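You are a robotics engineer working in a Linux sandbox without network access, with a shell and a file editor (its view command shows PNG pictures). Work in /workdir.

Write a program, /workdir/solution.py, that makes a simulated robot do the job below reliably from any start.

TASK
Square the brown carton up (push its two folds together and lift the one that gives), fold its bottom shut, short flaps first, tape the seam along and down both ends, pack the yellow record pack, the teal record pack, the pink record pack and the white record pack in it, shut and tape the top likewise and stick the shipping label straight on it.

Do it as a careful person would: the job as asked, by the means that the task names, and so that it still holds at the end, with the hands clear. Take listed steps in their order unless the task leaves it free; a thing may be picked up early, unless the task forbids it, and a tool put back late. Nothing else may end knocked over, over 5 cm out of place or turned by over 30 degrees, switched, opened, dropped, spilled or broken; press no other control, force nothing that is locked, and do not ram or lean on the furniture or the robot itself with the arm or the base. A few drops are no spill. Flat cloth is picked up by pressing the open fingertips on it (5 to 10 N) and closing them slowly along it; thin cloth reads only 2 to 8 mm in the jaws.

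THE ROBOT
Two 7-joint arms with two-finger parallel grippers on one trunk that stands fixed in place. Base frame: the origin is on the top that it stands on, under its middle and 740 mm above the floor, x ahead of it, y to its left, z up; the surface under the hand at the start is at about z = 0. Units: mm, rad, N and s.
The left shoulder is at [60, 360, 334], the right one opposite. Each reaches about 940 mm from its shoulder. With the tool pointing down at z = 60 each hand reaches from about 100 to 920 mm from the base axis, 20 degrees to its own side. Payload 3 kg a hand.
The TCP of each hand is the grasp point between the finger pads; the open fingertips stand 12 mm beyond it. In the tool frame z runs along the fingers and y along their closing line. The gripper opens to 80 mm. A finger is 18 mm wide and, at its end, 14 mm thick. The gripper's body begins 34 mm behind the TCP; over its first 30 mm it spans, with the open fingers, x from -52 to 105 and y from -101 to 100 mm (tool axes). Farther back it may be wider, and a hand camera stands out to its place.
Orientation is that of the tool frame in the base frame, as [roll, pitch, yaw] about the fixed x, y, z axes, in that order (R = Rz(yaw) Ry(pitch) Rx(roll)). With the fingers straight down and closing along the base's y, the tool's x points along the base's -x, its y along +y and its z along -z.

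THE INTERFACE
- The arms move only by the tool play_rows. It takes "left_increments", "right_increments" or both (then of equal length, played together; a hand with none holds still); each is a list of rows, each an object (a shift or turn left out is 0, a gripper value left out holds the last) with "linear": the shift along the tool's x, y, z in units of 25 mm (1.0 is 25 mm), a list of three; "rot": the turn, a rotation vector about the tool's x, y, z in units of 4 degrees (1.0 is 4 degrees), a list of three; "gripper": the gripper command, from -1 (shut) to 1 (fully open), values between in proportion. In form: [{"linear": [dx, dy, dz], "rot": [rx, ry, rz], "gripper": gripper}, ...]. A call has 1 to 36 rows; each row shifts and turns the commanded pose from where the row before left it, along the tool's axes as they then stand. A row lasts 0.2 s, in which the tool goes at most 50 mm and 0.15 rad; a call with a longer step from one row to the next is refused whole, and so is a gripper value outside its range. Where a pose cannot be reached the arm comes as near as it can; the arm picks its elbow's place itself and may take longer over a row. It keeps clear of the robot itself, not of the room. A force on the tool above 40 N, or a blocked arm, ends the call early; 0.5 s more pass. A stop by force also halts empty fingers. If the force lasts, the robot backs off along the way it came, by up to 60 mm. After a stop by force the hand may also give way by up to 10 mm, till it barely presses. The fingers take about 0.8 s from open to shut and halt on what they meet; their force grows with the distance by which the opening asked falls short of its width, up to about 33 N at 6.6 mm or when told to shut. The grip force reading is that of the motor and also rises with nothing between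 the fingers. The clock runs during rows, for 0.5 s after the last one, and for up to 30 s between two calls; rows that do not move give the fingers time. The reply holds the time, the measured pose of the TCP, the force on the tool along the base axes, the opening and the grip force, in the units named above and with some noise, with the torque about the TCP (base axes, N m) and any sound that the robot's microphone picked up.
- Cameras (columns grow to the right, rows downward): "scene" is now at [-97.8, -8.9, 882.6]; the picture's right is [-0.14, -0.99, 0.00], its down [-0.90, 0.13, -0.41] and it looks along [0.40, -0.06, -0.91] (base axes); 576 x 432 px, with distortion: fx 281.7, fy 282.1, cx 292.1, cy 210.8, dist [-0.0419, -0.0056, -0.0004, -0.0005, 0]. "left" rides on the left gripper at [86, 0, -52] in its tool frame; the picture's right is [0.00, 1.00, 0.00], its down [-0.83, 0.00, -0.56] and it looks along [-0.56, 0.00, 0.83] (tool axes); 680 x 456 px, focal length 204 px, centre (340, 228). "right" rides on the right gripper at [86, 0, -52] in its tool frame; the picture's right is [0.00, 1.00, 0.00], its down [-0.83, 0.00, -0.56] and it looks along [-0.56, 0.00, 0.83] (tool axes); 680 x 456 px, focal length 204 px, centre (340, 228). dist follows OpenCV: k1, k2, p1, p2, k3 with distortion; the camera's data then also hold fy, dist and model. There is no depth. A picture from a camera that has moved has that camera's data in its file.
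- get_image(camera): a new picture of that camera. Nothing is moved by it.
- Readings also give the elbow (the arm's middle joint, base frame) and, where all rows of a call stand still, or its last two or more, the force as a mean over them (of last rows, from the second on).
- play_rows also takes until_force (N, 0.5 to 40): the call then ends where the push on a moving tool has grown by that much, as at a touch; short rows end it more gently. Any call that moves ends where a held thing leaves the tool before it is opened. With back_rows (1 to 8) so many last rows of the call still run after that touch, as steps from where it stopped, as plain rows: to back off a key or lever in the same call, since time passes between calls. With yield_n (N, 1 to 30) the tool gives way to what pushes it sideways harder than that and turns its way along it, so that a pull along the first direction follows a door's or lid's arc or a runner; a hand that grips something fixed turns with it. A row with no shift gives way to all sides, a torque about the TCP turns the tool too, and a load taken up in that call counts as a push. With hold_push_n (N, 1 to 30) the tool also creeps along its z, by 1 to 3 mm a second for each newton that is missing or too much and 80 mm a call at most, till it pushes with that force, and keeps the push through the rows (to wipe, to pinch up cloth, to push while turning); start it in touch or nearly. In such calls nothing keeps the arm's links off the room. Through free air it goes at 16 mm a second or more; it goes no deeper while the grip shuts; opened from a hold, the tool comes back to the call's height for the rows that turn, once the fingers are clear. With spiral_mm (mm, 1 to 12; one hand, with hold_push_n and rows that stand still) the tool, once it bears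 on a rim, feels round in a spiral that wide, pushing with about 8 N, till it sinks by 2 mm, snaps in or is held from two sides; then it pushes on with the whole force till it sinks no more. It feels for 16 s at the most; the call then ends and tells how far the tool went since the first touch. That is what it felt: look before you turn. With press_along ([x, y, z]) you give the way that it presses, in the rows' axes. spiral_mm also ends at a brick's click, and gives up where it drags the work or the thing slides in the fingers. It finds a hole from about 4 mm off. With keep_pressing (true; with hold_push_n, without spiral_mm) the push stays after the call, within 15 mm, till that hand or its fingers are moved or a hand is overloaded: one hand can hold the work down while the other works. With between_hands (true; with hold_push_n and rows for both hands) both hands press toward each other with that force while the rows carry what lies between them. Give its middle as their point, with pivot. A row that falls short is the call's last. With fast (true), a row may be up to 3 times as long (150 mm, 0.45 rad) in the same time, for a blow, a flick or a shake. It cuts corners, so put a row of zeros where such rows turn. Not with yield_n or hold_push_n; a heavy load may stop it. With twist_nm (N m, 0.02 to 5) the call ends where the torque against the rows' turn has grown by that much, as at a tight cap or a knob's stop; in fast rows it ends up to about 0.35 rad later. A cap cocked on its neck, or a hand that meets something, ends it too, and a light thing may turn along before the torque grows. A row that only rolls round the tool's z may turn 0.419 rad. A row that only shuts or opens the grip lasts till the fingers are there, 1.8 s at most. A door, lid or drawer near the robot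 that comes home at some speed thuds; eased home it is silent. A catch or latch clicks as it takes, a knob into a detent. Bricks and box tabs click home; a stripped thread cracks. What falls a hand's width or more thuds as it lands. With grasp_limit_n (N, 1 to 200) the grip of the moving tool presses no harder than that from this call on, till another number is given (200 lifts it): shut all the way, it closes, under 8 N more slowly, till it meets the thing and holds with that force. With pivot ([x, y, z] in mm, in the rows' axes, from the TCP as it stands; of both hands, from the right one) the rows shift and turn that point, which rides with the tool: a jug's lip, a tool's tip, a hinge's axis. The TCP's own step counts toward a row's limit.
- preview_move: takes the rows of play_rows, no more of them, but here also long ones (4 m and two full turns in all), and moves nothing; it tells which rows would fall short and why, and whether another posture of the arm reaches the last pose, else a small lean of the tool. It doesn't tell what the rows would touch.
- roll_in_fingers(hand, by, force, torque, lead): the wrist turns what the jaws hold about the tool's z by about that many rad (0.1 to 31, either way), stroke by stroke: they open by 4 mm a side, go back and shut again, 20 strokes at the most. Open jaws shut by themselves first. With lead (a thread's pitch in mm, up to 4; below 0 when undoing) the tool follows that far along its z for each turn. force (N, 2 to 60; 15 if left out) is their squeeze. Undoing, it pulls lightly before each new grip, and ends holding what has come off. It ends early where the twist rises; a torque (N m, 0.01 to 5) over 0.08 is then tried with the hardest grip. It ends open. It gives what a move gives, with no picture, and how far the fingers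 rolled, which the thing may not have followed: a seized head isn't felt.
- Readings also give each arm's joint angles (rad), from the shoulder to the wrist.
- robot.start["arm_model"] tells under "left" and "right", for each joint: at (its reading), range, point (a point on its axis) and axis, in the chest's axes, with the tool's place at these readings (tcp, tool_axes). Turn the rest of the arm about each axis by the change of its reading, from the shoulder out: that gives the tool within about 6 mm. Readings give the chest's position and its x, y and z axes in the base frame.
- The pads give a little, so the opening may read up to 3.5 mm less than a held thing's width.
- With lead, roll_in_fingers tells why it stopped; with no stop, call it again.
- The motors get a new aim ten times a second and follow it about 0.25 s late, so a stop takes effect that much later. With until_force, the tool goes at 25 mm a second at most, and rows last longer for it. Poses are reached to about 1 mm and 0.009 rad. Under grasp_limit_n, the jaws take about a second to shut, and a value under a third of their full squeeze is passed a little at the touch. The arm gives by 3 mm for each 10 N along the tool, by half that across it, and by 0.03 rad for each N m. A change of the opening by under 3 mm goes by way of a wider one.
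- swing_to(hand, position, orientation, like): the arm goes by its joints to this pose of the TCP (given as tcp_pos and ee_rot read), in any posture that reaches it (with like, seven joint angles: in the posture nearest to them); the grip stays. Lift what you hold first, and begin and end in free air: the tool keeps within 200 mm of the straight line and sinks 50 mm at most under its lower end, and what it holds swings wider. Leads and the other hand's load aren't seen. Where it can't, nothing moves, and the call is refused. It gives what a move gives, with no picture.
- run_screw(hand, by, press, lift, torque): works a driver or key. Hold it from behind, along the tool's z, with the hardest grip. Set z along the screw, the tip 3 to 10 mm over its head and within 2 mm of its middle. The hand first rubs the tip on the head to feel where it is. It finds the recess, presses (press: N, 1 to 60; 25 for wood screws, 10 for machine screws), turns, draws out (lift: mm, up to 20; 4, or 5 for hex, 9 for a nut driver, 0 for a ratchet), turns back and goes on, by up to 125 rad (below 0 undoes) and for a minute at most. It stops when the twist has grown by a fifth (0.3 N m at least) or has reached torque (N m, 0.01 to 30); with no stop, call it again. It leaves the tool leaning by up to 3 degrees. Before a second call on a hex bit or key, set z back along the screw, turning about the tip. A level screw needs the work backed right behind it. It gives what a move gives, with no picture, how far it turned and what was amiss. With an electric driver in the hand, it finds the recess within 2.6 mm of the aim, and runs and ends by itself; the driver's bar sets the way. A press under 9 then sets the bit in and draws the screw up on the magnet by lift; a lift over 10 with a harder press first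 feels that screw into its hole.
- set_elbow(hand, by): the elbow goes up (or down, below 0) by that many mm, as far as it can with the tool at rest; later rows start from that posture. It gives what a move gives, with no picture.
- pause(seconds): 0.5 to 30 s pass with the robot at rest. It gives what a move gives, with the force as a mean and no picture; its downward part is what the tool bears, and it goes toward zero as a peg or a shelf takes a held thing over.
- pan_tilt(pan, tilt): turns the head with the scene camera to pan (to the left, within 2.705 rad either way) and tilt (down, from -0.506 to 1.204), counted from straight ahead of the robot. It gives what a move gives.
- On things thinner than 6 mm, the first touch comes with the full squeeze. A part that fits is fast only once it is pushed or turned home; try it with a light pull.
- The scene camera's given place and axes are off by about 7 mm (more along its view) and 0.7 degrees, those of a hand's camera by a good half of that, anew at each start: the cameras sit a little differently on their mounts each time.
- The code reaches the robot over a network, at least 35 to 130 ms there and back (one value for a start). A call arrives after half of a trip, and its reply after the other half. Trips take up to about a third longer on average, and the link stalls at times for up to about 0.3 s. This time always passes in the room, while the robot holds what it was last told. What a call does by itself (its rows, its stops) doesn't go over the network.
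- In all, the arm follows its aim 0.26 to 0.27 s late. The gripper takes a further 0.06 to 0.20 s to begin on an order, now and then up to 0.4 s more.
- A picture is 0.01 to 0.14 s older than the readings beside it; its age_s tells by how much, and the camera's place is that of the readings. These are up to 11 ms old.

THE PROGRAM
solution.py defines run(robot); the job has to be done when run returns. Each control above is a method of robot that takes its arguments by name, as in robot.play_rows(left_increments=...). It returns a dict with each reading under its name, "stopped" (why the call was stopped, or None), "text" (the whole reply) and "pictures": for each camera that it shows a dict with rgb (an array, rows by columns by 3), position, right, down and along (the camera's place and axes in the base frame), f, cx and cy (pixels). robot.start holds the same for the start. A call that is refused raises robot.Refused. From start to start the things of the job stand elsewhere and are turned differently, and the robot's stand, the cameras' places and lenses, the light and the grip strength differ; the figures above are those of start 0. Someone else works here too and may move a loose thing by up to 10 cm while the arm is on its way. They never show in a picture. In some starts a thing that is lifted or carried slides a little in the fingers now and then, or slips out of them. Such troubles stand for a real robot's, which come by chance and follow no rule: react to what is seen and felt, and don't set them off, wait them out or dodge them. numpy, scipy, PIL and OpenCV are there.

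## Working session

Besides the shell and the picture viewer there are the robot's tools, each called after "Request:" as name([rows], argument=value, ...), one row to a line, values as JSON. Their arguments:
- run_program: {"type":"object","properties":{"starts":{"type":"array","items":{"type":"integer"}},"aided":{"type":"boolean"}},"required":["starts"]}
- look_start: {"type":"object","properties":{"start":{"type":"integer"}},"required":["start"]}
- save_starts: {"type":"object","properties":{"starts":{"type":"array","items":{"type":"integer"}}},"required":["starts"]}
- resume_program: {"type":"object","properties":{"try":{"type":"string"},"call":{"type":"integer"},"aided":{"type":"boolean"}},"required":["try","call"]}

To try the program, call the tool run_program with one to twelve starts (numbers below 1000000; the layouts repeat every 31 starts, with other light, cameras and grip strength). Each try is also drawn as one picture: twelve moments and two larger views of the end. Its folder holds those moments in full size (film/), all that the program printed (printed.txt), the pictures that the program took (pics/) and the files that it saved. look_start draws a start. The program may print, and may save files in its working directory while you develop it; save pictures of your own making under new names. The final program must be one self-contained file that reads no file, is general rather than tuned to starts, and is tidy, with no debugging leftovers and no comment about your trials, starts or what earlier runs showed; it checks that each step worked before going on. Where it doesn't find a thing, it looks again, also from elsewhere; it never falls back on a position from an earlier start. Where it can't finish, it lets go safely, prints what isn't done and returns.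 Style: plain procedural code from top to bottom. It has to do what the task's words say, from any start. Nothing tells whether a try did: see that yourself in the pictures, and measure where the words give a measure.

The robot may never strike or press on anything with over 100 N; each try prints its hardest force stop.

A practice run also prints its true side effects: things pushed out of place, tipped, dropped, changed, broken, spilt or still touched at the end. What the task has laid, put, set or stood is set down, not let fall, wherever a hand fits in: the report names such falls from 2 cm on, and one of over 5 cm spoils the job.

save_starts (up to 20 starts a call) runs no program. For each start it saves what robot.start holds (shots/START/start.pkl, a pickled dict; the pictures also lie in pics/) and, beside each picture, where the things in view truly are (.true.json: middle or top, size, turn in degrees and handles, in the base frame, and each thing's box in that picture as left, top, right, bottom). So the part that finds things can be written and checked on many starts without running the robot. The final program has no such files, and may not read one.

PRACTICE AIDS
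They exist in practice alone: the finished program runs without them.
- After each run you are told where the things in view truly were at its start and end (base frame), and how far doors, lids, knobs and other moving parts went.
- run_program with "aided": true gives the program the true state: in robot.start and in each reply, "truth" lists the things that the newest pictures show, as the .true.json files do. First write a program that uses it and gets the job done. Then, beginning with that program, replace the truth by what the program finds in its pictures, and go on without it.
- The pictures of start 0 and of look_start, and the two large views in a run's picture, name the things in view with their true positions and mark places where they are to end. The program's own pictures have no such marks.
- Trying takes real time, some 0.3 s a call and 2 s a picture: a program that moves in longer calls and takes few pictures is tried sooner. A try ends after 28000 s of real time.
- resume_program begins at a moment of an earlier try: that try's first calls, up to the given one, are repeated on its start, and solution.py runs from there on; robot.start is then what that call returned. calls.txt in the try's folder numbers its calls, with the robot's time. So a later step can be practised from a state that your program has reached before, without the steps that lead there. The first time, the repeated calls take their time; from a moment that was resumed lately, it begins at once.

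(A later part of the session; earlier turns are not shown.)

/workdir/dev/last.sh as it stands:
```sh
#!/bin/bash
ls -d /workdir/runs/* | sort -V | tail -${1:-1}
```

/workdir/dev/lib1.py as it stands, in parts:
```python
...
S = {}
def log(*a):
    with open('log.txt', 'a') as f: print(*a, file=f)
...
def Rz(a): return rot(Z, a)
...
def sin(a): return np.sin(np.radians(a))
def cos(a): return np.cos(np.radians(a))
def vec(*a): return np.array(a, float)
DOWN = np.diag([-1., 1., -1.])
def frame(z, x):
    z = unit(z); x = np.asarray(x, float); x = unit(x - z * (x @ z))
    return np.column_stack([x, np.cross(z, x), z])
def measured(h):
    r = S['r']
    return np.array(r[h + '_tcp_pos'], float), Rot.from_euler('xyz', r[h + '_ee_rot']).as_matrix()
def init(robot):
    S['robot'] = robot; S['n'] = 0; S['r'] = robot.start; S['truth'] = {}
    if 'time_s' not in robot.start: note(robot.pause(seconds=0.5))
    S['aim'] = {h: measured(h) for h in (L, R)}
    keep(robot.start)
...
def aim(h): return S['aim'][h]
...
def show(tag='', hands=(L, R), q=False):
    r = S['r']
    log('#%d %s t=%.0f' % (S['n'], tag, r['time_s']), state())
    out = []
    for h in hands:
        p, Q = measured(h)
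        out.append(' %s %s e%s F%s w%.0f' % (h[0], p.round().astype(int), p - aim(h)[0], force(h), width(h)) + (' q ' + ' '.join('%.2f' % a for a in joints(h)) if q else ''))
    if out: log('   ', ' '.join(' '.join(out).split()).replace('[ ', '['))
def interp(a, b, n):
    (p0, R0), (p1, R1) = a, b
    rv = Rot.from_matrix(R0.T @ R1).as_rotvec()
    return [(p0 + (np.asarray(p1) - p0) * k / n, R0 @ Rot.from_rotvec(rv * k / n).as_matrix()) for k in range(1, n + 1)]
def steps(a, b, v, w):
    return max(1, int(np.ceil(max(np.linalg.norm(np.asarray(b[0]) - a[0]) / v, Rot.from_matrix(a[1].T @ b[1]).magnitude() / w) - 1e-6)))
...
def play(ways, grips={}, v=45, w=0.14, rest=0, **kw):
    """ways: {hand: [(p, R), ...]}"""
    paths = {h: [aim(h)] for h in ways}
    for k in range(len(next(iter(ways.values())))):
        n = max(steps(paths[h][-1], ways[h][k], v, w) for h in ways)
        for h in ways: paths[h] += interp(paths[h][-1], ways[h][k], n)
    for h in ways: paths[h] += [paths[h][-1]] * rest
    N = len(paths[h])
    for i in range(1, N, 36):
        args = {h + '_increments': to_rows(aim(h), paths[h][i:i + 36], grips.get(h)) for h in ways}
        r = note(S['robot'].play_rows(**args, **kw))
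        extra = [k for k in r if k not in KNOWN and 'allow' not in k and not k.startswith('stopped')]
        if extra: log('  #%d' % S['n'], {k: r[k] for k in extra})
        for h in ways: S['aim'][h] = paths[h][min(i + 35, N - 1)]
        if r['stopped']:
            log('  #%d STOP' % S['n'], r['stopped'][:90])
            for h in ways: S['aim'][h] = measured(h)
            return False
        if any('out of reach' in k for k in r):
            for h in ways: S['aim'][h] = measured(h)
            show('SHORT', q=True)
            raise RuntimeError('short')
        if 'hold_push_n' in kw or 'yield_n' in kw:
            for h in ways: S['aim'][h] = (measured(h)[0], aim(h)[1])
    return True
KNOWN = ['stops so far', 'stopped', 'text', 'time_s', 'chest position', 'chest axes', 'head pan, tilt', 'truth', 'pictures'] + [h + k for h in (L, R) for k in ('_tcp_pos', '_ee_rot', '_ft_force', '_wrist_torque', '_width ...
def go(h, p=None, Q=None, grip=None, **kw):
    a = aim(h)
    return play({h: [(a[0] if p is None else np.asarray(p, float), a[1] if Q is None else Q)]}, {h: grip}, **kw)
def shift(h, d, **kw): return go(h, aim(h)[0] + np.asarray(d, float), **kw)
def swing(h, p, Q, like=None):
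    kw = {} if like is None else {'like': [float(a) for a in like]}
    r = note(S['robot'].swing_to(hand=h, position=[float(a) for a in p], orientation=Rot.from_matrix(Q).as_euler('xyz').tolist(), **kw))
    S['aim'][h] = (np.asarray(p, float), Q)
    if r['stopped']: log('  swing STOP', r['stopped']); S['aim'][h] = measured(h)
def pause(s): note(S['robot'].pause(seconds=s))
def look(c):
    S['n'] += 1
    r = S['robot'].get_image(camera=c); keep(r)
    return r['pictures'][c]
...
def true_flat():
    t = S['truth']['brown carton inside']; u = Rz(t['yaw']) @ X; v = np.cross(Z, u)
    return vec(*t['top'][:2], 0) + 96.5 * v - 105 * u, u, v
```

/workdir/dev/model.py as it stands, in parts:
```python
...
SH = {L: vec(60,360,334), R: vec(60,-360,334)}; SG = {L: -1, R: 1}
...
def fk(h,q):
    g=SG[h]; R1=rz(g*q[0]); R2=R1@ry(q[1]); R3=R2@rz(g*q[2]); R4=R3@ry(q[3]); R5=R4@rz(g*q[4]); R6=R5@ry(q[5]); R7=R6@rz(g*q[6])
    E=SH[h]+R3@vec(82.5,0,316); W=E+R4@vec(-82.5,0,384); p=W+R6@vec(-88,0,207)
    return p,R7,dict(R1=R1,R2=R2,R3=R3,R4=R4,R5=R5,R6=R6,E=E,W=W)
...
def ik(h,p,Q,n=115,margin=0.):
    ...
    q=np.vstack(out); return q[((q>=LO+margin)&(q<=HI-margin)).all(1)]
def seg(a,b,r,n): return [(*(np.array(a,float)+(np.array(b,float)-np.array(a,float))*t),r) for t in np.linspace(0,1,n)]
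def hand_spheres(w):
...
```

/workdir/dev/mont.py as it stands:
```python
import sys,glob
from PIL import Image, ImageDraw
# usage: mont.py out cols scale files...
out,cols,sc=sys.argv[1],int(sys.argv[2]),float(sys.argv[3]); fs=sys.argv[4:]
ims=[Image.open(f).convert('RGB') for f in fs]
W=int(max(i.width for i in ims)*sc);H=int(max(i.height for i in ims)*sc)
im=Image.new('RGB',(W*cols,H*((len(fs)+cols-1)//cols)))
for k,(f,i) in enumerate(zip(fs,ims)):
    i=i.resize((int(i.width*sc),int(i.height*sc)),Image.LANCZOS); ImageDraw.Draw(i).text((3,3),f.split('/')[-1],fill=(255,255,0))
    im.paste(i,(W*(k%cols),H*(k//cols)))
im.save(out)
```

Request:
run_program(starts=[25], aided=true)

```text
start 25: the program crashed; ended at 37 s after 18 calls; force stops 0; side effects: ds pack is still touched; picture: runs/008_start25/film.png
truly, at the start (base frame, mm): yellow record pack middle [139.0, 155.0, 92.0], turned -88.0 degrees; brown carton inside top [117.0, -90.0, 94.0], turned -90.0 degrees; teal record pack middle [219.0, 159.0, 92.0], turned -91.0 degrees; pink record pack middle [299.0, 155.0, 92.0], turned -90.0 degrees; white record pack middle [379.0, 159.0, 92.0], turned -92.0 degrees; shipping label middle [324.0, -470.0, 75.0], turned -90.0 degrees; leaflet middle [540.0, -180.0, 133.0], turned -90.0 degrees; brown carton back top flap middle [363.0, -270.0, 12.0], turned to 0.0 degrees (shut 90.0, open 0.0); brown carton front top flap middle [363.0, -90.0, 2.0], turned to 0.0 degrees (shut 90.0, open 0.0); brown carton left top flap middle [359.0, -75.0, 9.0], turned to 0.0 degrees (shut 90.0, open 0.0); label feeder middle [350.0, -470.0, 38.0], turned -90.0 degrees; brown carton back wall middle [214.0, -270.0, 12.0], turned to 178.0 degrees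 (shut 90.0, open 0.0)
truly, at the end (base frame, mm): yellow record pack middle [139.0, 155.0, 92.0], turned -88.0 degrees; brown carton inside top [117.0, -90.0, 94.0], turned -90.0 degrees; teal record pack middle [311.0, 205.0, 102.0], turned -148.0 degrees; pink record pack middle [501.0, 324.0, 92.0], turned 180.0 degrees; white record pack middle [499.0, 384.0, 92.0], turned -180.0 degrees; shipping label middle [324.0, -470.0, 75.0], turned -90.0 degrees; leaflet middle [540.0, -180.0, 133.0], turned -90.0 degrees; brown carton left top flap middle [359.0, -75.0, 9.0], turned to 0.0 degrees (shut 90.0, open 0.0); brown carton left wall middle [214.0, -75.0, 9.0], turned to 2.0 degrees (shut 90.0, open 0.0); brown carton front top flap middle [363.0, -90.0, 2.0], turned to 0.0 degrees (shut 90.0, open 0.0); brown carton back top flap middle [363.0, -270.0, 12.0], turned to 0.0 degrees (shut 90.0, open 0.0); label feeder middle [350.0, -470.0, 38.0], turned -90.0 degrees; brown carton left bottom flap middle [69.0, -75.0, 9.0], turned to 0.0 degrees (shut 90.0, open 0.0); brown carton back wall middle [214.0, -270.0, 12.0], turned to 178.0 degrees (shut 90.0, open 0.0); brown carton front bottom flap middle [65.0, -90.0, 2.0], turned to 0.0 degrees (shut 90.0, open 0.0)
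truly, parts that move: brown carton back top flap turns from 90 (shut) to 0 (open) degrees: 0 at the start, 0 to 0 on the way, 0 at the end; brown carton front top flap turns from 90 (shut) to 0 (open) degrees: 0 at the start, 0 to 0 on the way, 0 at the end; brown carton left top flap turns from 90 (shut) to 0 (open) degrees: 0 at the start, 0 to 0 on the way, 0 at the end; brown carton back wall turns from 90 (shut) to 0 (open) degrees: 178 at the start, 178 to 178 on the way, 178 at the end; brown carton left wall turns from 90 (shut) to 0 (open) degrees: 2 at the start, 2 to 2 on the way, 2 at the end; brown carton left bottom flap turns from 90 (shut) to 0 (open) degrees: 0 at the start, 0 to 0 on the way, 0 at the end; brown carton front bottom flap turns from 90 (shut) to 0 (open) degrees: 0 at the start, 0 to 0 on the way, 0 at the end
Traceback (most recent call last):
  File "solution.py", line 129, in run
    play({L: way}, v=30)
    ~~~~^^^^^^^^^^^^^^^^
  File "solution.py", line 90, in play
    raise RuntimeError('short')
RuntimeError: short
```

```bash
cd $(/workdir/dev/last.sh); pwd; cat log.txt; python3 ../../dev/mont.py /tmp/m.png 3 1 $(ls pics/*.png | tail -n 1)
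```

```text
/workdir/runs/008_start25
#3 grip white t=5 bT=0 bw=178 fB=0 fT=0 lB=0 lT=0 lw=2
    l [379 159 172] e[0. 0.3 0.3] F[0.4 0.1 -0.2] w32 q 0.42 -0.08 0.27 2.60 -0.41 0.93 -0.62
  #5 STOP stopped in row 1 (left hand): the force on the tool changed by as much as was asked; the c
#5 set t=11 bT=0 bw=178 fT=0 lT=0
    l [499 384 173] e[0. 0. 0.] F[-0.2 -0.3 -3.8] w32 q 0.51 -0.07 -0.67 2.84 -0.37 -0.08 -2.93
#10 grip pink t=19 bT=0 bw=178 fB=0 fT=0 lB=0 lT=0 lw=2
    l [299 155 172] e[0.1 0.3 -0.3] F[-0.2 0. 0.4] w32 q 0.22 -0.28 0.65 2.77 -0.16 0.94 -0.63
  #12 STOP stopped in row 1 (left hand): the force on the tool changed by as much as was asked; the c
#12 set t=26 bT=0 bw=178 fT=0 lT=0
    l [502 324 173] e[0. 0. 0.] F[0.7 -0.2 -4.6] w32 q 0.25 -0.04 -0.34 2.77 -0.88 -0.03 -2.35
#17 grip teal t=33 bT=0 bw=178 fB=0 fT=0 lB=0 lT=0 lw=2
    l [217 157 171] e[-2. -2.3 -1.3] F[0.1 0. -0.3] w31 q 0.51 -0.45 0.61 2.91 0.03 0.99 -0.59
  #18 {'left hand out of reach, approached as far as the arm can': "row 14 (row 14: the arm would meet the robot's body; short by 0.0 mm and 0.14 rad)"}
#18 SHORT t=37 bT=0 bw=178 fB=0 fT=0 lB=0 lT=0 lw=2
    l [308 204 180] e[0. 0. 0.] F[0.3 -0.5 -5.9] w32 q 1.36 -0.72 -0.78 3.03 -1.22 0.97 -1.00 r [467 -236 347] e[0.2 0. 0. ] F[0.2 0.2 -0.8] w80 q 0.14 -0.39 0.14 2.43 0.06 1.09 0.25
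```

```bash
cd /workdir/dev && cat > e4.py <<'EOF'
def run(robot):
    init(robot)
    A, u, v = true_flat()
    packs = {n: S['truth'][n + ' record pack'] for n in ('white', 'pink', 'teal', 'yellow')}
    r = robot.preview_move(left_increments=[{'linear': [1, 0, 0]}, {'linear': [8, 4, 0]}]); S['n'] += 1
    log({k: r[k] for k in r if k not in ('truth', 'text')})
    for k, (n, t) in enumerate(packs.items()):
        h = L if k < 2 else R
        def hand(yaw): 
            a = -Rz(yaw) @ X
            return frame(-Z, a if h == L else -a)
        end = 0 if h == L else -180
        if k == 2: go(L, [400, 450, 400], DOWN)
        p = vec(*t['centre'][:2], 172); Q = hand(t['yaw'])
        go(h, p + 60 * Z, Q, grip=48); go(h, p, v=20); go(h, grip=0); show('grip ' + n, (h,), True)
        via = vec(max(p[0] + 70, 310), 205, 182); slot = vec(500, 385 - 62 * k, 182)
        way = [(p + 10 * Z, Q)] + ([(via, hand(-90)), (via, hand(end))] if k else [(vec(480, 280, 182), hand(-90))]) + [(slot, hand(end))]
        play({h: way}, v=30)
        shift(h, -20 * Z, until_force=4); show('set', (h,), True)
        go(h, grip=48); shift(h, 60 * Z)
    c = A + 195 * u
    p = c + 70 * v - 70 * u
    Q = frame(-Z, -v)
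    go(R, [300, 100, 250])
    go(R, p + 200 * Z, Q, grip=80); go(R, p + 45 * Z); shift(R, -30 * Z, until_force=6); show('press', (R,), True)
    go(R, [230 + 70, 70, aim(R)[0][2]], DOWN, v=15, w=.02, hold_push_n=8); show('dragged', (R,), True)
    shift(R, 100 * Z); play({R: [([350, -230, 250], Rz(90) @ DOWN)], L: [([350, 230, 250], Rz(-90) @ DOWN)]})
    look('scene'); show(q=True); log(true_flat())
    pause(.5); show()
EOF
cat lib1.py e4.py > ../solution.py
```

```text
(no output)
```

Request:
run_program(starts=[25], aided=true)

```text
start 25: the program ran to its end; ended at 75 s after 39 calls; force stops 0; side effects: none; picture: runs/009_start25/film.png
truly, at the start (base frame, mm): yellow record pack middle [139.0, 155.0, 92.0], turned -88.0 degrees; brown carton inside top [117.0, -90.0, 94.0], turned -90.0 degrees; teal record pack middle [219.0, 159.0, 92.0], turned -91.0 degrees; pink record pack middle [299.0, 155.0, 92.0], turned -90.0 degrees; white record pack middle [379.0, 159.0, 92.0], turned -92.0 degrees; shipping label middle [324.0, -470.0, 75.0], turned -90.0 degrees; leaflet middle [540.0, -180.0, 133.0], turned -90.0 degrees; brown carton back top flap middle [363.0, -270.0, 12.0], turned to 0.0 degrees (shut 90.0, open 0.0); brown carton front top flap middle [363.0, -90.0, 2.0], turned to 0.0 degrees (shut 90.0, open 0.0); brown carton left top flap middle [359.0, -75.0, 9.0], turned to 0.0 degrees (shut 90.0, open 0.0); label feeder middle [350.0, -470.0, 38.0], turned -90.0 degrees; brown carton back wall middle [214.0, -270.0, 12.0], turned to 178.0 degrees (shut 90.0, open 0.0)
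truly, at the end (base frame, mm): yellow record pack middle [503.0, 198.0, 92.0], turned -180.0 degrees; brown carton inside top [118.0, -33.0, 94.0], turned -85.0 degrees; teal record pack middle [500.0, 264.0, 92.0], turned 180.0 degrees; pink record pack middle [502.0, 323.0, 92.0], turned 0.0 degrees; white record pack middle [500.0, 384.0, 92.0], turned 0.0 degrees; shipping label middle [324.0, -470.0, 75.0], turned -90.0 degrees; brown carton back top flap middle [379.0, -190.0, 12.0], turned to 0.0 degrees (shut 90.0, open 0.0); leaflet middle [540.0, -180.0, 133.0], turned -90.0 degrees; brown carton back wall middle [231.0, -204.0, 12.0], turned to 178.0 degrees (shut 90.0, open 0.0); brown carton right wall middle [233.0, -219.0, 5.0], turned to 2.0 degrees (shut 90.0, open 0.0); label feeder middle [350.0, -470.0, 38.0], turned -90.0 degrees; brown carton left top flap middle [358.0, 4.0, 9.0], turned to 0.0 degrees (shut 90.0, open 0.0); brown carton front top flap middle [363.0, -11.0, 2.0], turned to 0.1 degrees (shut 90.0, open 0.0); brown carton left wall middle [213.0, -10.0, 9.0], turned to 2.0 degrees (shut 90.0, open 0.0); brown carton back bottom flap middle [83.0, -217.0, 12.0], turned to 0.0 degrees (shut 90.0, open 0.0); brown carton front bottom flap middle [67.0, -38.0, 2.0], turned to 0.0 degrees (shut 90.0, open 0.0)
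truly, parts that move: brown carton back top flap turns from 90 (shut) to 0 (open) degrees: 0 at the start, 0 to 0 on the way, 0 at the end; brown carton front top flap turns from 90 (shut) to 0 (open) degrees: 0 at the start, 0 to 0.1 on the way, 0.1 at the end; brown carton left top flap turns from 90 (shut) to 0 (open) degrees: 0 at the start, 0 to 0 on the way, 0 at the end; brown carton back wall turns from 90 (shut) to 0 (open) degrees: 178 at the start, 178 to 178 on the way, 178 at the end; brown carton left wall turns from 90 (shut) to 0 (open) degrees: 2 at the start, 2 to 2 on the way, 2 at the end; brown carton left bottom flap turns from 90 (shut) to 0 (open) degrees: 0 at the start, 0 to 0 on the way, 0 at the end; brown carton front bottom flap turns from 90 (shut) to 0 (open) degrees: 0 at the start, 0 to 0 on the way, 0 at the end; brown carton back bottom flap turns from 90 (shut) to 0 (open) degrees: 0 at the start, 0 to 0 on the way, 0 at the end
```

```bash
cd $(/workdir/dev/last.sh); pwd; cat log.txt; tail -1 calls.txt; python3 ../../dev/mont.py /tmp/m.png 1 1 $(ls pics/*.png | tail -n 1)
```

```text
/workdir/runs/009_start25
{'stopped': None, 'every row is in reach': '', 'pictures': {}}
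#4 grip white t=5 bT=0 bw=178 fB=0 fT=0 lB=0 lT=0 lw=2
    l [379 160 173] e[0.1 0.6 0.7] F[0.2 0.1 -0.1] w32 q 0.51 -0.21 0.05 2.79 0.03 0.56 -1.06
  #6 STOP stopped in row 1 (left hand): the force on the tool changed by as much as was asked; the c
#6 set t=11 bT=0 bw=178 fT=0 lT=0
    l [499 385 173] e[0. 0. 0.] F[-0.4 -0.3 -4.5] w32 q 0.13 -0.04 -0.19 2.59 -0.01 0.59 -0.05
#11 grip pink t=18 bT=0 bw=178 fB=0 fT=0 lB=0 lT=0 lw=2
    l [299 155 172] e[-0.2 0.4 -0.5] F[0.3 -0.1 0.4] w32 q 0.71 -0.41 0.00 2.98 -0.01 0.57 -0.86
  #13 STOP stopped in row 1 (left hand): the force on the tool changed by as much as was asked; the c
#13 set t=25 bT=0 bw=178 fT=0 lT=0
    l [502 322 171] e[0. 0. 0.] F[-0.2 -0.9 -4.7] w32 q 0.13 -0.03 -0.05 2.58 -0.01 0.59 0.09
#19 grip teal t=35 fB=0 fT=0 lB=0 lT=0 lw=2
    r [221 158 171] e[1.8 -1.1 -1.3] F[-0.2 -0.1 0.3] w31 q 0.71 0.26 0.56 2.24 -0.21 0.69 -0.13
  #21 STOP stopped in row 1 (right hand): the force on the tool changed by as much as was asked; the 
#21 set t=42 fT=0 lT=0
    r [499 263 171] e[0. 0. 0.] F[-0.1 -0.1 -5.5] w31 q 0.84 0.87 0.17 1.17 -0.15 1.11 1.03
#26 grip yellow t=50 fB=0 fT=0 lB=0 lT=0 lw=2
    r [140 152 173] e[1.4 -2.5 0.8] F[-0.5 -0.3 0.4] w31 q 0.82 0.19 0.59 2.33 -0.17 0.66 -0.07
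  #28 STOP stopped in row 1 (right hand): the force on the tool changed by as much as was asked; the 
#28 set t=57 fT=0 lT=0 lw=2
    r [500 197 173] e[0. 0. 0.] F[-0.3 0.1 -4.6] w31 q 0.78 0.67 0.15 1.51 -0.11 0.97 0.96
  #34 STOP stopped in row 1 (right hand): the force on the tool changed by as much as was asked; the 
#34 press t=66 bB=0 bT=0 bw=178 fB=0 fT=0 lB=0 lT=0 lw=2
    r [284 -110 26] e[0. 0. 0.] F[0.7 0.9 0.9] w80 q 0.80 0.27 0.00 2.87 -0.14 0.00 0.94
#35 dragged t=69 bB=0 bT=0 bw=178 fB=0 fT=0 lB=0 lT=0 lw=2
    r [299 71 22] e[0. 0. 0.] F[-0.2 -1.5 4.7] w80 q 1.02 0.48 0.04 2.38 -0.07 0.28 1.12
#38  t=73 bB=0 bT=0 bw=178 fB=0 fT=0 lB=0 lT=0 lw=2
    l [346 230 247] e[-3.5 0. -2.8] F[-0.2 -0.3 -0.5] w49 q 0.58 -0.64 -0.17 2.90 -0.13 0.88 -1.05 r [350 -232 250] e[0.5 -1.9 0. ] F[-0.3 0.3 -1. ] w80 q 0.73 -0.66 -0.35 2.88 -0.27 0.90 -0.95
(array([205.,  80.,   0.]), array([ 0.1, -1. ,  0. ]), array([ 1. ,  0.1, -0. ]))
#39  t=74 bB=0 bT=0 bw=178 fB=0 fT=0 lB=0 lT=0 lw=2
    l [346 230 247] e[-3.8 0.5 -3.1] F[-0.3 0.3 -0.1] w49 r [350 -232 250] e[0.4 -1.7 0.4] F[-0.1 -0. -0.2] w80
39 74.5 s pause
```

View /tmp/m.png

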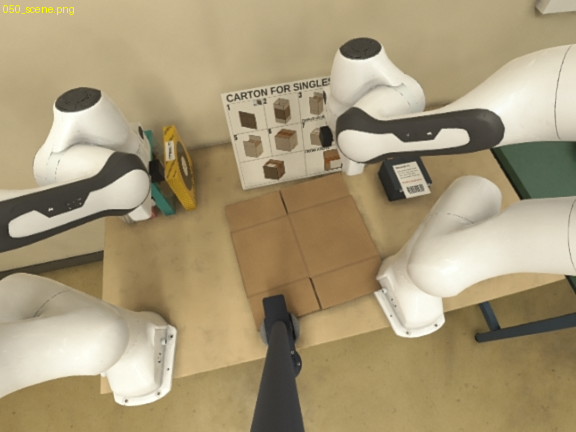

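```bash
cd /workdir/dev && python3 - <<'EOF'
s=open('lib1.py').read()
a=s.index("        for h in ways: S['aim'][h] = paths[h][min"); b=s.index("        if any('out of reach'")
s=s[:a]+'''        for h in ways: S['aim'][h] = paths[h][min(i + 35, N - 1)]
        if r['stopped']:
            if "row's line" in r['stopped']:
                for h in ways:
                    fine = [f for a, b in zip(paths[h][i - 1:i + 35], paths[h][i:i + 36]) for f in interp(a, b, steps(a, b, .2, .01))]
                    S['aim'][h] = fine[np.argmin(np.linalg.norm(np.array([f[0] for f in fine]) - measured(h)[0], axis=1))]
            else:
                log('  #%d STOP' % S['n'], r['stopped'])
                for h in ways: S['aim'][h] = measured(h)
                if S.get('strict', True): show('stop', q=True); snap(); raise RuntimeError('stop')
            return False
'''+s[b:]
s=s.replace("show('SHORT', q=True)\n","show('SHORT', q=True); snap()\n")
s+='''def snap(*cams):
    for c in cams or (L, R, 'scene'): look(c)
def settle(*hands):
    want = {h: [aim(h)] for h in hands}
    for h in hands: S['aim'][h] = measured(h)
    play(want)
def run(robot):
    init(robot)
    try: main(robot)
    except RuntimeError as e: log('ABORT', e)
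'''
open('lib1.py','w').write(s)
EOF
cat > e5.py <<'EOF'
def main(robot):
    look('scene')
    A, u, v = true_flat()
    go(L, [400, 450, 400], DOWN, grip=80)
    c = A + 195 * u
    p = c + 40 * v - 50 * u
    Q = frame(-Z, -v)
    go(R, p + 200 * Z + 40 * X, Q, grip=80); go(R, p + 45 * Z); settle(R); shift(R, -30 * Z, until_force=6); show('press', (R,), True)
    shift(R, -3 * Z, rest=3); show('', (R,))
    goal = vec(230 + 40, 50, aim(R)[0][2]), DOWN
    for w in interp(aim(R), goal, 3):
        go(R, *w, v=10); show('dragged', (R,)); log(true_flat())
    shift(R, 100 * Z); play({R: [([350, -230, 200], Rz(90) @ DOWN)], L: [([350, 230, 250], Rz(-90) @ DOWN)]})
    A, u, v = true_flat()
    QL = frame(-Z, -u); QR = frame(-Z, u); off = 55 * v
    play({L: [(A - 20 * u + off + 30 * Z, QL)], R: [(A + 410 * u + off + 30 * Z, QR)]}, v=25); settle(L, R); show(q=True)
    shift(L, -30 * Z, until_force=4)
    shift(R, -30 * Z, until_force=4); show()
    play({L: [(aim(L)[0] + 1 * Z, QL)], R: [(aim(R)[0] + 1 * Z, QR)]})
    play({L: [(aim(L)[0] + 16 * u, QL)], R: [(aim(R)[0] - 16 * u, QR)]}, until_force=5, v=1.5); show()
    snap()
    for k in range(8):
        play({L: [(aim(L)[0] + .8 * u + 3 * Z, QL)], R: [(aim(R)[0] - .8 * u + 3 * Z, QR)]}, rest=3); show()
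EOF
cat lib1.py e5.py > ../solution.py
cat > res.sh <<'EOF'
#!/bin/bash
# res.sh N cols scale : log of the last run and a montage of its last N pictures
cd $(/workdir/dev/last.sh); pwd; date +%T; cat log.txt; tail -1 calls.txt
python3 /workdir/dev/mont.py /tmp/m.png ${2:-3} ${3:-0.7} $(ls pics/*.png | sort -V | tail -n ${1:-3})
EOF
chmod +x res.sh
```

```text
(no output)
```

Request:
resume_program(try="009_start25", call=39, aided=true)

```text
start 25: the program ran to its end; ended at 100 s after 16 calls; force stops 1, the hardest at 40 N; side effects: none; picture: runs/010_start25/film.png
truly, at the start (base frame, mm): yellow record pack middle [139.0, 155.0, 92.0], turned -88.0 degrees; brown carton inside top [117.0, -90.0, 94.0], turned -90.0 degrees; teal record pack middle [219.0, 159.0, 92.0], turned -91.0 degrees; pink record pack middle [299.0, 155.0, 92.0], turned -90.0 degrees; white record pack middle [379.0, 159.0, 92.0], turned -92.0 degrees; shipping label middle [324.0, -470.0, 75.0], turned -90.0 degrees; leaflet middle [540.0, -180.0, 133.0], turned -90.0 degrees; brown carton back top flap middle [363.0, -270.0, 12.0], turned to 0.0 degrees (shut 90.0, open 0.0); brown carton front top flap middle [363.0, -90.0, 2.0], turned to 0.0 degrees (shut 90.0, open 0.0); brown carton left top flap middle [359.0, -75.0, 9.0], turned to 0.0 degrees (shut 90.0, open 0.0); label feeder middle [350.0, -470.0, 38.0], turned -90.0 degrees; brown carton back wall middle [214.0, -270.0, 12.0], turned to 178.0 degrees (shut 90.0, open 0.0)
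truly, at the end (base frame, mm): brown carton middle [235.0, 87.0, 2.0], turned -92.0 degrees; yellow record pack middle [503.0, 198.0, 92.0], turned 180.0 degrees; brown carton inside top [138.0, 91.0, 94.0], turned -92.0 degrees; teal record pack middle [500.0, 264.0, 92.0], turned 180.0 degrees; pink record pack middle [502.0, 323.0, 92.0], turned 0.0 degrees; white record pack middle [500.0, 384.0, 92.0], turned 0.0 degrees; shipping label middle [324.0, -470.0, 75.0], turned -90.0 degrees; brown carton right top flap middle [373.0, -113.0, 5.0], turned to -0.0 degrees (shut 90.0, open 0.0); brown carton back top flap middle [377.0, -98.0, 12.0], turned to 0.0 degrees (shut 90.0, open 0.0); brown carton right wall middle [228.0, -108.0, 5.0], turned to 2.0 degrees (shut 90.0, open 0.0); brown carton back wall middle [228.0, -93.0, 12.0], turned to 178.0 degrees (shut 90.0, open 0.0); brown carton left top flap middle [380.0, 97.0, 9.0], turned to -0.0 degrees (shut 90.0, open 0.0); brown carton left wall middle [236.0, 102.0, 9.0], turned to 2.0 degrees (shut 90.0, open 0.0); brown carton front top flap middle [384.0, 82.0, 2.0], turned to 0.1 degrees (shut 90.0, open 0.0); leaflet middle [540.0, -180.0, 133.0], turned -90.0 degrees; label feeder middle [350.0, -470.0, 38.0], turned -90.0 degrees
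truly, parts that move: brown carton back top flap turns from 90 (shut) to 0 (open) degrees: 0 at the start, 0 to 0 on the way, 0 at the end; brown carton front top flap turns from 90 (shut) to 0 (open) degrees: 0 at the start, 0 to 0.1 on the way, 0.1 at the end; brown carton left top flap turns from 90 (shut) to 0 (open) degrees: 0 at the start, 0 to 0 on the way, -0 at the end; brown carton back wall turns from 90 (shut) to 0 (open) degrees: 178 at the start, 178 to 178 on the way, 178 at the end; brown carton left wall turns from 90 (shut) to 0 (open) degrees: 2 at the start, 2 to 2 on the way, 2 at the end; brown carton left bottom flap turns from 90 (shut) to 0 (open) degrees: 0 at the start, 0 to 0 on the way, 0 at the end; brown carton front bottom flap turns from 90 (shut) to 0 (open) degrees: 0 at the start, 0 to 0.1 on the way, 0.1 at the end; brown carton back bottom flap turns from 90 (shut) to 0 (open) degrees: 0 at the start, 0 to 0 on the way, 0 at the end
```

```bash
/workdir/dev/res.sh
```

```text
/workdir/runs/010_start25
13:05:57
#6 press t=84 bB=0 bT=0 bw=178 fB=0 fT=0 lB=0 lT=0 lw=2
    r [257 -61 26] e[-0.1 -0.2 0. ] F[-0.2 -0.2 0.4] w80 q 0.86 0.30 0.05 2.79 -0.31 0.06 1.13
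#7  t=86 bB=0 bT=0 bw=178 fB=0 fT=0 lB=0 lT=0 lw=2
    r [257 -61 26] e[-0.1 -0.2 2.5] F[-1.6 0.1 8.1] w80
#8 dragged t=87 bB=0 bT=0 bw=178 fB=0 fT=0 lB=0 lT=0 lw=2
    r [262 -25 25] e[0.9 -1. 2.1] F[-1.3 -2.7 10.5] w80
(array([212.9, 116.5,   0. ]), array([ 0.1, -1. ,  0. ]), array([ 1. ,  0.1, -0. ]))
#9 dragged t=89 bB=0 bT=0 bw=178 fB=0 fT=0 lB=0 lT=0 lw=2
    r [266 12 26] e[0.1 -0.5 2.3] F[0.7 -3.3 10.1] w80
(array([223.7, 153.7,   0. ]), array([ 0., -1.,  0.]), array([ 1.,  0., -0.]))
#10 dragged t=90 bB=0 bT=0 bw=178 fB=0 fT=0 lB=0 lT=0 lw=2
    r [271 49 25] e[1.3 -0.7 2. ] F[-0.3 -3.9 9.9] w80
(array([238.1, 192.6,   0. ]), array([-0., -1.,  0.]), array([ 1., -0.,  0.]))
  #13 STOP stopped in row 6 (left hand): the force on the tool passed its limit at 40 N (the readings are from after the stop); the commanded pose is now the measured one
#13 stop t=100 bB=0 bT=0 bw=178 fB=0 fT=0 lB=0 lT=0 lw=2
    l [322 221 150] e[0. 0. 0.] F[0.3 0.7 -0.2] w80 q -0.51 -0.90 1.29 2.95 1.15 0.97 -1.86 r [318 -225 121] e[0. 0. 0.] F[-0.4 -0.5 0.4] w80 q -0.53 -0.67 1.34 2.97 1.15 0.73 -1.82
ABORT stop
55 100.3 s get_image
```

View /tmp/m.png

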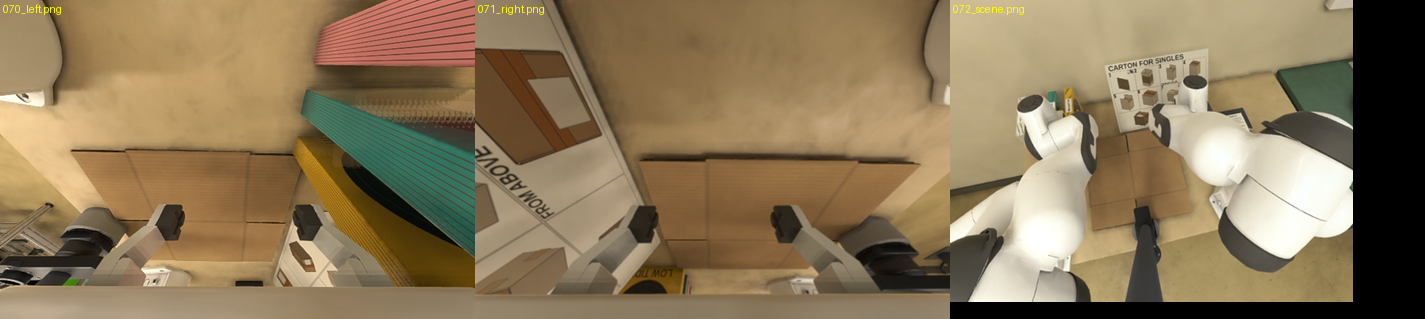

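```bash
cd /workdir/dev && cat > e5.py <<'EOF'
def main(robot):
    A, u, v = true_flat()
    QL = frame(-Z, -u); QR = frame(-Z, u); off = 55 * v
    play({L: [(A - 20 * u + off + 150 * Z, QL)], R: [(A + 410 * u + off + 120 * Z, QR)]}, v=25)
    play({L: [(A - 20 * u + off + 30 * Z, QL)], R: [(A + 410 * u + off + 30 * Z, QR)]}, v=25); settle(L, R); show(q=True)
    shift(L, -30 * Z, until_force=4)
    shift(R, -30 * Z, until_force=4); show()
    play({L: [(aim(L)[0] + 1 * Z, QL)], R: [(aim(R)[0] + 1 * Z, QR)]})
    play({L: [(aim(L)[0] + 16 * u, QL)], R: [(aim(R)[0] - 16 * u, QR)]}, until_force=5, v=1.5); show()
    for k in range(8):
        play({L: [(aim(L)[0] + .8 * u + 3 * Z, QL)], R: [(aim(R)[0] - .8 * u + 3 * Z, QR)]}, rest=3); show()
    snap()
EOF
cat lib1.py e5.py > ../solution.py
```

```text
(no output)
```

Request:
resume_program(try="010_start25", call=55, aided=true)

```text
start 25: the program ran to its end; ended at 106 s after 7 calls; force stops 2, the hardest at 40 N; side effects: none; picture: runs/011_start25/film.png
truly, at the start (base frame, mm): yellow record pack middle [139.0, 155.0, 92.0], turned -88.0 degrees; brown carton inside top [117.0, -90.0, 94.0], turned -90.0 degrees; teal record pack middle [219.0, 159.0, 92.0], turned -91.0 degrees; pink record pack middle [299.0, 155.0, 92.0], turned -90.0 degrees; white record pack middle [379.0, 159.0, 92.0], turned -92.0 degrees; shipping label middle [324.0, -470.0, 75.0], turned -90.0 degrees; leaflet middle [540.0, -180.0, 133.0], turned -90.0 degrees; brown carton back top flap middle [363.0, -270.0, 12.0], turned to 0.0 degrees (shut 90.0, open 0.0); brown carton front top flap middle [363.0, -90.0, 2.0], turned to 0.0 degrees (shut 90.0, open 0.0); brown carton left top flap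 middle [359.0, -75.0, 9.0], turned to 0.0 degrees (shut 90.0, open 0.0); label feeder middle [350.0, -470.0, 38.0], turned -90.0 degrees; brown carton back wall middle [214.0, -270.0, 12.0], turned to 178.0 degrees (shut 90.0, open 0.0)
truly, at the end (base frame, mm): brown carton middle [235.0, 87.0, 2.0], turned -92.0 degrees; yellow record pack middle [503.0, 198.0, 92.0], turned 180.0 degrees; teal record pack middle [500.0, 264.0, 92.0], turned 180.0 degrees; pink record pack middle [502.0, 323.0, 92.0], turned 0.0 degrees; white record pack middle [500.0, 384.0, 92.0], turned 0.0 degrees; shipping label middle [324.0, -470.0, 75.0], turned -90.0 degrees; brown carton left wall middle [236.0, 102.0, 9.0], turned to 2.0 degrees (shut 90.0, open 0.0); brown carton right wall middle [228.0, -108.0, 5.0], turned to 2.0 degrees (shut 90.0, open 0.0); brown carton back wall middle [228.0, -93.0, 12.0], turned to 178.0 degrees (shut 90.0, open 0.0); brown carton right top flap middle [373.0, -113.0, 5.0], turned to -0.0 degrees (shut 90.0, open 0.0); brown carton left top flap middle [380.0, 97.0, 9.0], turned to -0.0 degrees (shut 90.0, open 0.0); brown carton back top flap middle [377.0, -98.0, 12.0], turned to 0.0 degrees (shut 90.0, open 0.0); brown carton front top flap middle [384.0, 82.0, 2.0], turned to 0.1 degrees (shut 90.0, open 0.0); brown carton left bottom flap middle [91.0, 108.0, 9.0], turned to 0.0 degrees (shut 90.0, open 0.0); brown carton right bottom flap middle [83.0, -102.0, 5.0], turned to -0.0 degrees (shut 90.0, open 0.0); brown carton front bottom flap middle [86.0, 93.0, 2.0], turned to 0.1 degrees (shut 90.0, open 0.0)
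truly, parts that move: brown carton back top flap turns from 90 (shut) to 0 (open) degrees: 0 at the start, 0 to 0 on the way, 0 at the end; brown carton front top flap turns from 90 (shut) to 0 (open) degrees: 0 at the start, 0 to 0.1 on the way, 0.1 at the end; brown carton left top flap turns from 90 (shut) to 0 (open) degrees: 0 at the start, 0 to 0 on the way, -0 at the end; brown carton back wall turns from 90 (shut) to 0 (open) degrees: 178 at the start, 178 to 178 on the way, 178 at the end; brown carton right wall turns from 90 (shut) to 0 (open) degrees: 2 at the start, 2 to 2 on the way, 2 at the end; brown carton left wall turns from 90 (shut) to 0 (open) degrees: 2 at the start, 2 to 2 on the way, 2 at the end; brown carton back bottom flap turns from 90 (shut) to 0 (open) degrees: 0 at the start, 0 to 0 on the way, 0 at the end; brown carton left bottom flap turns from 90 (shut) to 0 (open) degrees: 0 at the start, 0 to 0 on the way, 0 at the end
```

```bash
/workdir/dev/res.sh
```

```text
/workdir/runs/011_start25
13:07:17
#3  t=104 carton [235  87   2] y-92 t0 bB=0 bT=0 bw=178 fB=0 fT=0 lB=0 lT=0 lw=2 rw=2
    l [293 211 30] e[-0.7 0.3 0.4] F[-0.1 0.3 0.1] w80 q -0.89 -0.79 1.97 2.88 1.70 0.73 -2.12 r [279 -219 30] e[0.2 0.5 0.3] F[0.6 0.2 0.6] w80 q -0.73 -0.98 1.94 2.92 1.79 0.91 -2.00
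  #4 STOP stopped in row 1 (left hand): the force on the tool passed its limit at 40 N (the readings are from after the stop); the commanded pose is now the measured one
#4 stop t=106 carton [235  87   2] y-92 t0 bB=0 bT=0 bw=178 fB=0 fT=0 lB=0 lT=0 lw=2 rw=2
    l [294 210 13] e[0. 0. 0.] F[-0.1 0.1 1.1] w80 q -0.95 -0.84 2.06 2.84 1.78 0.74 -2.16 r [279 -219 30] e[0. 0.5 0.3] F[1.1 0.9 0.6] w80 q -0.73 -0.98 1.94 2.92 1.79 0.91 -2.00
ABORT stop
62 106.0 s get_image
```

View /tmp/m.png

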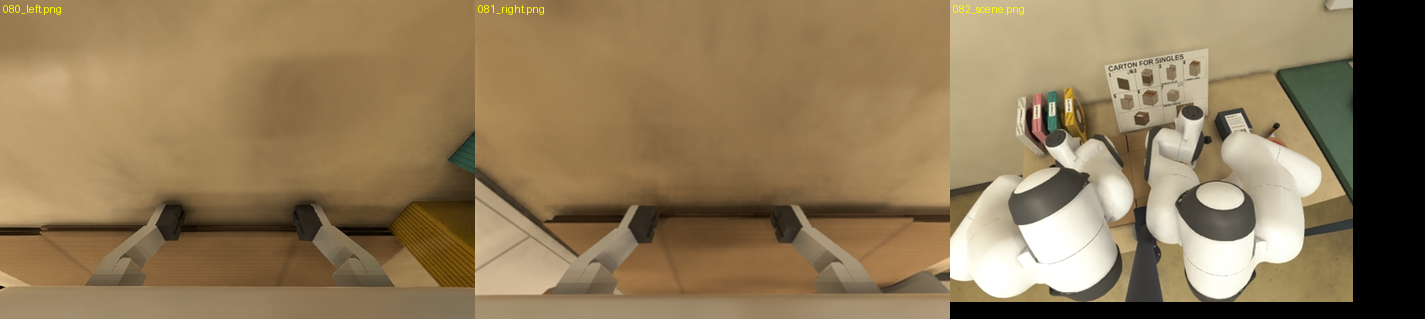

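```bash
cd /workdir/dev
python3 - <<'EOF'
m=open('model.py').read()
a=m.index("LO = "); b=m.index("def seg(")
open('lib2.py','w').write(m[a:b]+'''def posture(h, p, Q, out=0.):
    qs = ik(h, np.asarray(p, float), Q, margin=.03)
    cost = [-(fk(h, q)[2]['E'] - SH[h]) @ vec(0, -SG[h] * sin(out), cos(out)) + 15 * (abs(q[0]) + abs(q[2]) + abs(q[4])) for q in qs]
    return qs[np.argmin(cost)]
def hop(h, p, Q, out=0.): swing(h, p, Q, posture(h, p, Q, out))
''')
EOF
echo 'cd /workdir/dev; cat lib1.py lib2.py "$@" > ../solution.py; date +%T' > b.sh; chmod +x b.sh
cat > e5.py <<'EOF'
def main(robot):
    t = S['truth']['brown carton']; u = Rz(t['yaw']) @ X; v = np.cross(Z, u); A = vec(*t['centre'][:2], 0) - 105 * u
    QL = frame(-Z - .3 * u, -u); QR = frame(-Z + .3 * u, u); off = 55 * v
    play({L: [(A - 20 * u + off + 80 * Z, QL)], R: [(A + 410 * u + off + 80 * Z, aim(R)[1])]}, v=25)
    hop(L, A - 20 * u + off + 80 * Z, QL); hop(R, A + 410 * u + off + 80 * Z, QR); show(q=True)
    play({L: [(A - 20 * u + off + 20 * Z, QL)], R: [(A + 410 * u + off + 20 * Z, QR)]}, v=15); settle(L, R); show(q=True)
    shift(L, -12 * Z, until_force=4, v=1)
    shift(R, -12 * Z, until_force=4, v=1); show()
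    play({L: [(aim(L)[0] + 1 * Z, QL)], R: [(aim(R)[0] + 1 * Z, QR)]})
    play({L: [(aim(L)[0] + 20 * u, QL)], R: [(aim(R)[0] - 20 * u, QR)]}, until_force=5, v=1.5); show()
    for k in range(8):
        play({L: [(aim(L)[0] + .8 * u + 3 * Z, QL)], R: [(aim(R)[0] - .8 * u + 3 * Z, QR)]}, rest=3); show()
    snap()
EOF
./b.sh e5.py
```

```text
13:07:41
```

Request:
resume_program(try="011_start25", call=58, aided=true)

```text
start 25: the program ran to its end; ended at 117 s after 9 calls; force stops 1, the hardest at 40 N; side effects: none; picture: runs/012_start25/film.png
truly, at the start (base frame, mm): yellow record pack middle [139.0, 155.0, 92.0], turned -88.0 degrees; brown carton inside top [117.0, -90.0, 94.0], turned -90.0 degrees; teal record pack middle [219.0, 159.0, 92.0], turned -91.0 degrees; pink record pack middle [299.0, 155.0, 92.0], turned -90.0 degrees; white record pack middle [379.0, 159.0, 92.0], turned -92.0 degrees; shipping label middle [324.0, -470.0, 75.0], turned -90.0 degrees; leaflet middle [540.0, -180.0, 133.0], turned -90.0 degrees; brown carton back top flap middle [363.0, -270.0, 12.0], turned to 0.0 degrees (shut 90.0, open 0.0); brown carton front top flap middle [363.0, -90.0, 2.0], turned to 0.0 degrees (shut 90.0, open 0.0); brown carton left top flap middle [359.0, -75.0, 9.0], turned to 0.0 degrees (shut 90.0, open 0.0); label feeder middle [350.0, -470.0, 38.0], turned -90.0 degrees; brown carton back wall middle [214.0, -270.0, 12.0], turned to 178.0 degrees (shut 90.0, open 0.0)
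truly, at the end (base frame, mm): brown carton middle [235.0, 87.0, 2.0], turned -92.0 degrees; yellow record pack middle [503.0, 198.0, 92.0], turned 180.0 degrees; brown carton inside top [138.0, 91.0, 94.0], turned -92.0 degrees; teal record pack middle [500.0, 264.0, 92.0], turned 180.0 degrees; pink record pack middle [502.0, 323.0, 92.0], turned 0.0 degrees; shipping label middle [324.0, -470.0, 75.0], turned -90.0 degrees; brown carton right wall middle [228.0, -108.0, 5.0], turned to 2.0 degrees (shut 90.0, open 0.0); brown carton left wall middle [236.0, 102.0, 9.0], turned to 2.0 degrees (shut 90.0, open 0.0); brown carton back wall middle [228.0, -93.0, 12.0], turned to 178.0 degrees (shut 90.0, open 0.0); brown carton right top flap middle [373.0, -113.0, 5.0], turned to -0.0 degrees (shut 90.0, open 0.0); brown carton left top flap middle [380.0, 97.0, 9.0], turned to -0.0 degrees (shut 90.0, open 0.0); brown carton back top flap middle [377.0, -98.0, 12.0], turned to 0.0 degrees (shut 90.0, open 0.0); brown carton front top flap middle [384.0, 82.0, 2.0], turned to 0.1 degrees (shut 90.0, open 0.0); brown carton left bottom flap middle [91.0, 108.0, 9.0], turned to 0.0 degrees (shut 90.0, open 0.0); brown carton right bottom flap middle [83.0, -102.0, 5.0], turned to -0.0 degrees (shut 90.0, open 0.0); brown carton back bottom flap middle [80.0, -87.0, 12.0], turned to 0.0 degrees (shut 90.0, open 0.0)
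truly, parts that move: brown carton back top flap turns from 90 (shut) to 0 (open) degrees: 0 at the start, 0 to 0 on the way, 0 at the end; brown carton front top flap turns from 90 (shut) to 0 (open) degrees: 0 at the start, 0 to 0.1 on the way, 0.1 at the end; brown carton left top flap turns from 90 (shut) to 0 (open) degrees: 0 at the start, 0 to 0 on the way, -0 at the end; brown carton back wall turns from 90 (shut) to 0 (open) degrees: 178 at the start, 178 to 178 on the way, 178 at the end; brown carton right top flap turns from 90 (shut) to 0 (open) degrees: -0 at the start, -0 to -0 on the way, -0 at the end; brown carton right wall turns from 90 (shut) to 0 (open) degrees: 2 at the start, 2 to 2 on the way, 2 at the end; brown carton left wall turns from 90 (shut) to 0 (open) degrees: 2 at the start, 2 to 2 on the way, 2 at the end; brown carton right bottom flap turns from 90 (shut) to 0 (open) degrees: -0 at the start, -0 to -0 on the way, -0 at the end
```

```bash
/workdir/dev/res.sh
```

```text
/workdir/runs/012_start25
13:08:25
#3  t=112 carton [235  87   2] y-92 t0 bT=0 bw=178 fT=0 lB=0 lT=0 lw=2 rB=0 rT=0 rw=2
    l [294 209 80] e[0.1 -0.6 0.2] F[-0.9 0. -1. ] w80 q 0.32 -0.06 0.29 2.96 -0.54 0.46 -0.49 r [279 -220 80] e[-0.1 -0.1 -0.1] F[-0.4 -0.3 0.3] w80 q 0.49 -0.09 0.12 3.00 -0.52 0.46 -0.44
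#5  t=114 carton [235  87   2] y-92 t0 bT=0 bw=178 fT=0 lB=0 lT=0 lw=2 rB=0 rT=0 rw=2
    l [295 211 20] e[0.7 0.9 0.5] F[0.1 -0.7 0.8] w80 q 0.38 0.23 0.12 2.85 -1.00 0.34 -0.11 r [279 -220 20] e[-0. -0.5 0.1] F[-0.6 -0.3 -0.4] w80 q 0.47 0.21 0.03 2.90 -0.98 0.30 -0.07
  #6 STOP stopped in row 8 (left hand): the force on the tool passed its limit at 40 N (the readings are from after the stop); the commanded pose is now the measured one
#6 stop t=117 carton [235  87   2] y-92 t0 bT=0 bw=178 fT=0 lB=0 lT=0 lw=2 rB=0 rT=0 rw=2
    l [295 211 15] e[0. 0. 0.] F[0.5 0. 0.9] w80 q 0.39 0.26 0.10 2.84 -1.04 0.34 -0.08 r [279 -220 20] e[0.1 -0.5 0.1] F[-0.2 -0.4 0.1] w80 q 0.47 0.22 0.03 2.90 -0.98 0.30 -0.07
ABORT stop
67 117.0 s get_image
```

View /tmp/m.png

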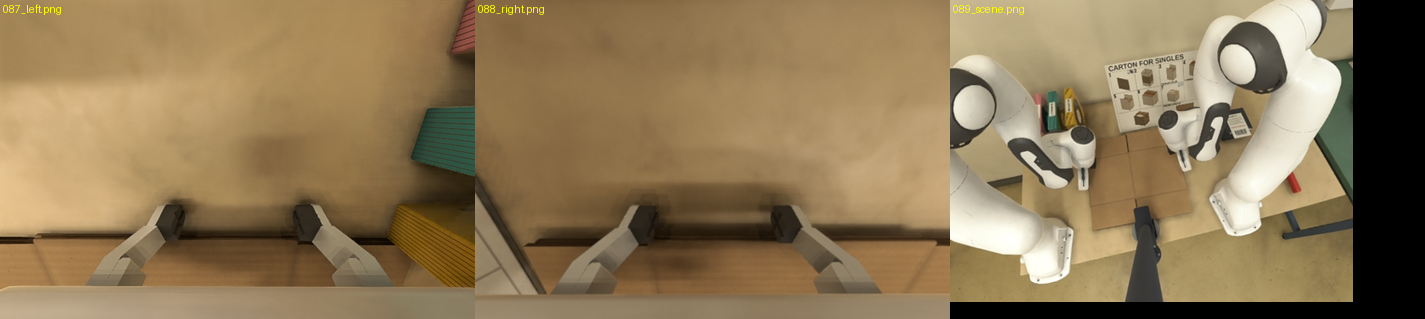

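```bash
cd /workdir/dev
cat > e5.py <<'EOF'
def main(robot):
    t = S['truth']['brown carton']; u = Rz(t['yaw']) @ X; v = np.cross(Z, u); A = vec(*t['centre'][:2], 0) - 105 * u
    QL = frame(-Z - .3 * u, -u); QR = frame(-Z + .3 * u, u); off = 55 * v
    play({L: [(A - 20 * u + off + 15.5 * Z, QL)], R: [(A + 410 * u + off + 16 * Z, QR)]}, v=2); show()
    play({L: [(aim(L)[0] + 20 * u, QL)], R: [(aim(R)[0] - 20 * u, QR)]}, until_force=5, v=1.5); show()
    for k in range(8):
        play({L: [(aim(L)[0] + .8 * u + 3 * Z, QL)], R: [(aim(R)[0] - .8 * u + 3 * Z, QR)]}, rest=3); show()
    snap()
EOF
./b.sh e5.py
```

```text
13:08:35
```

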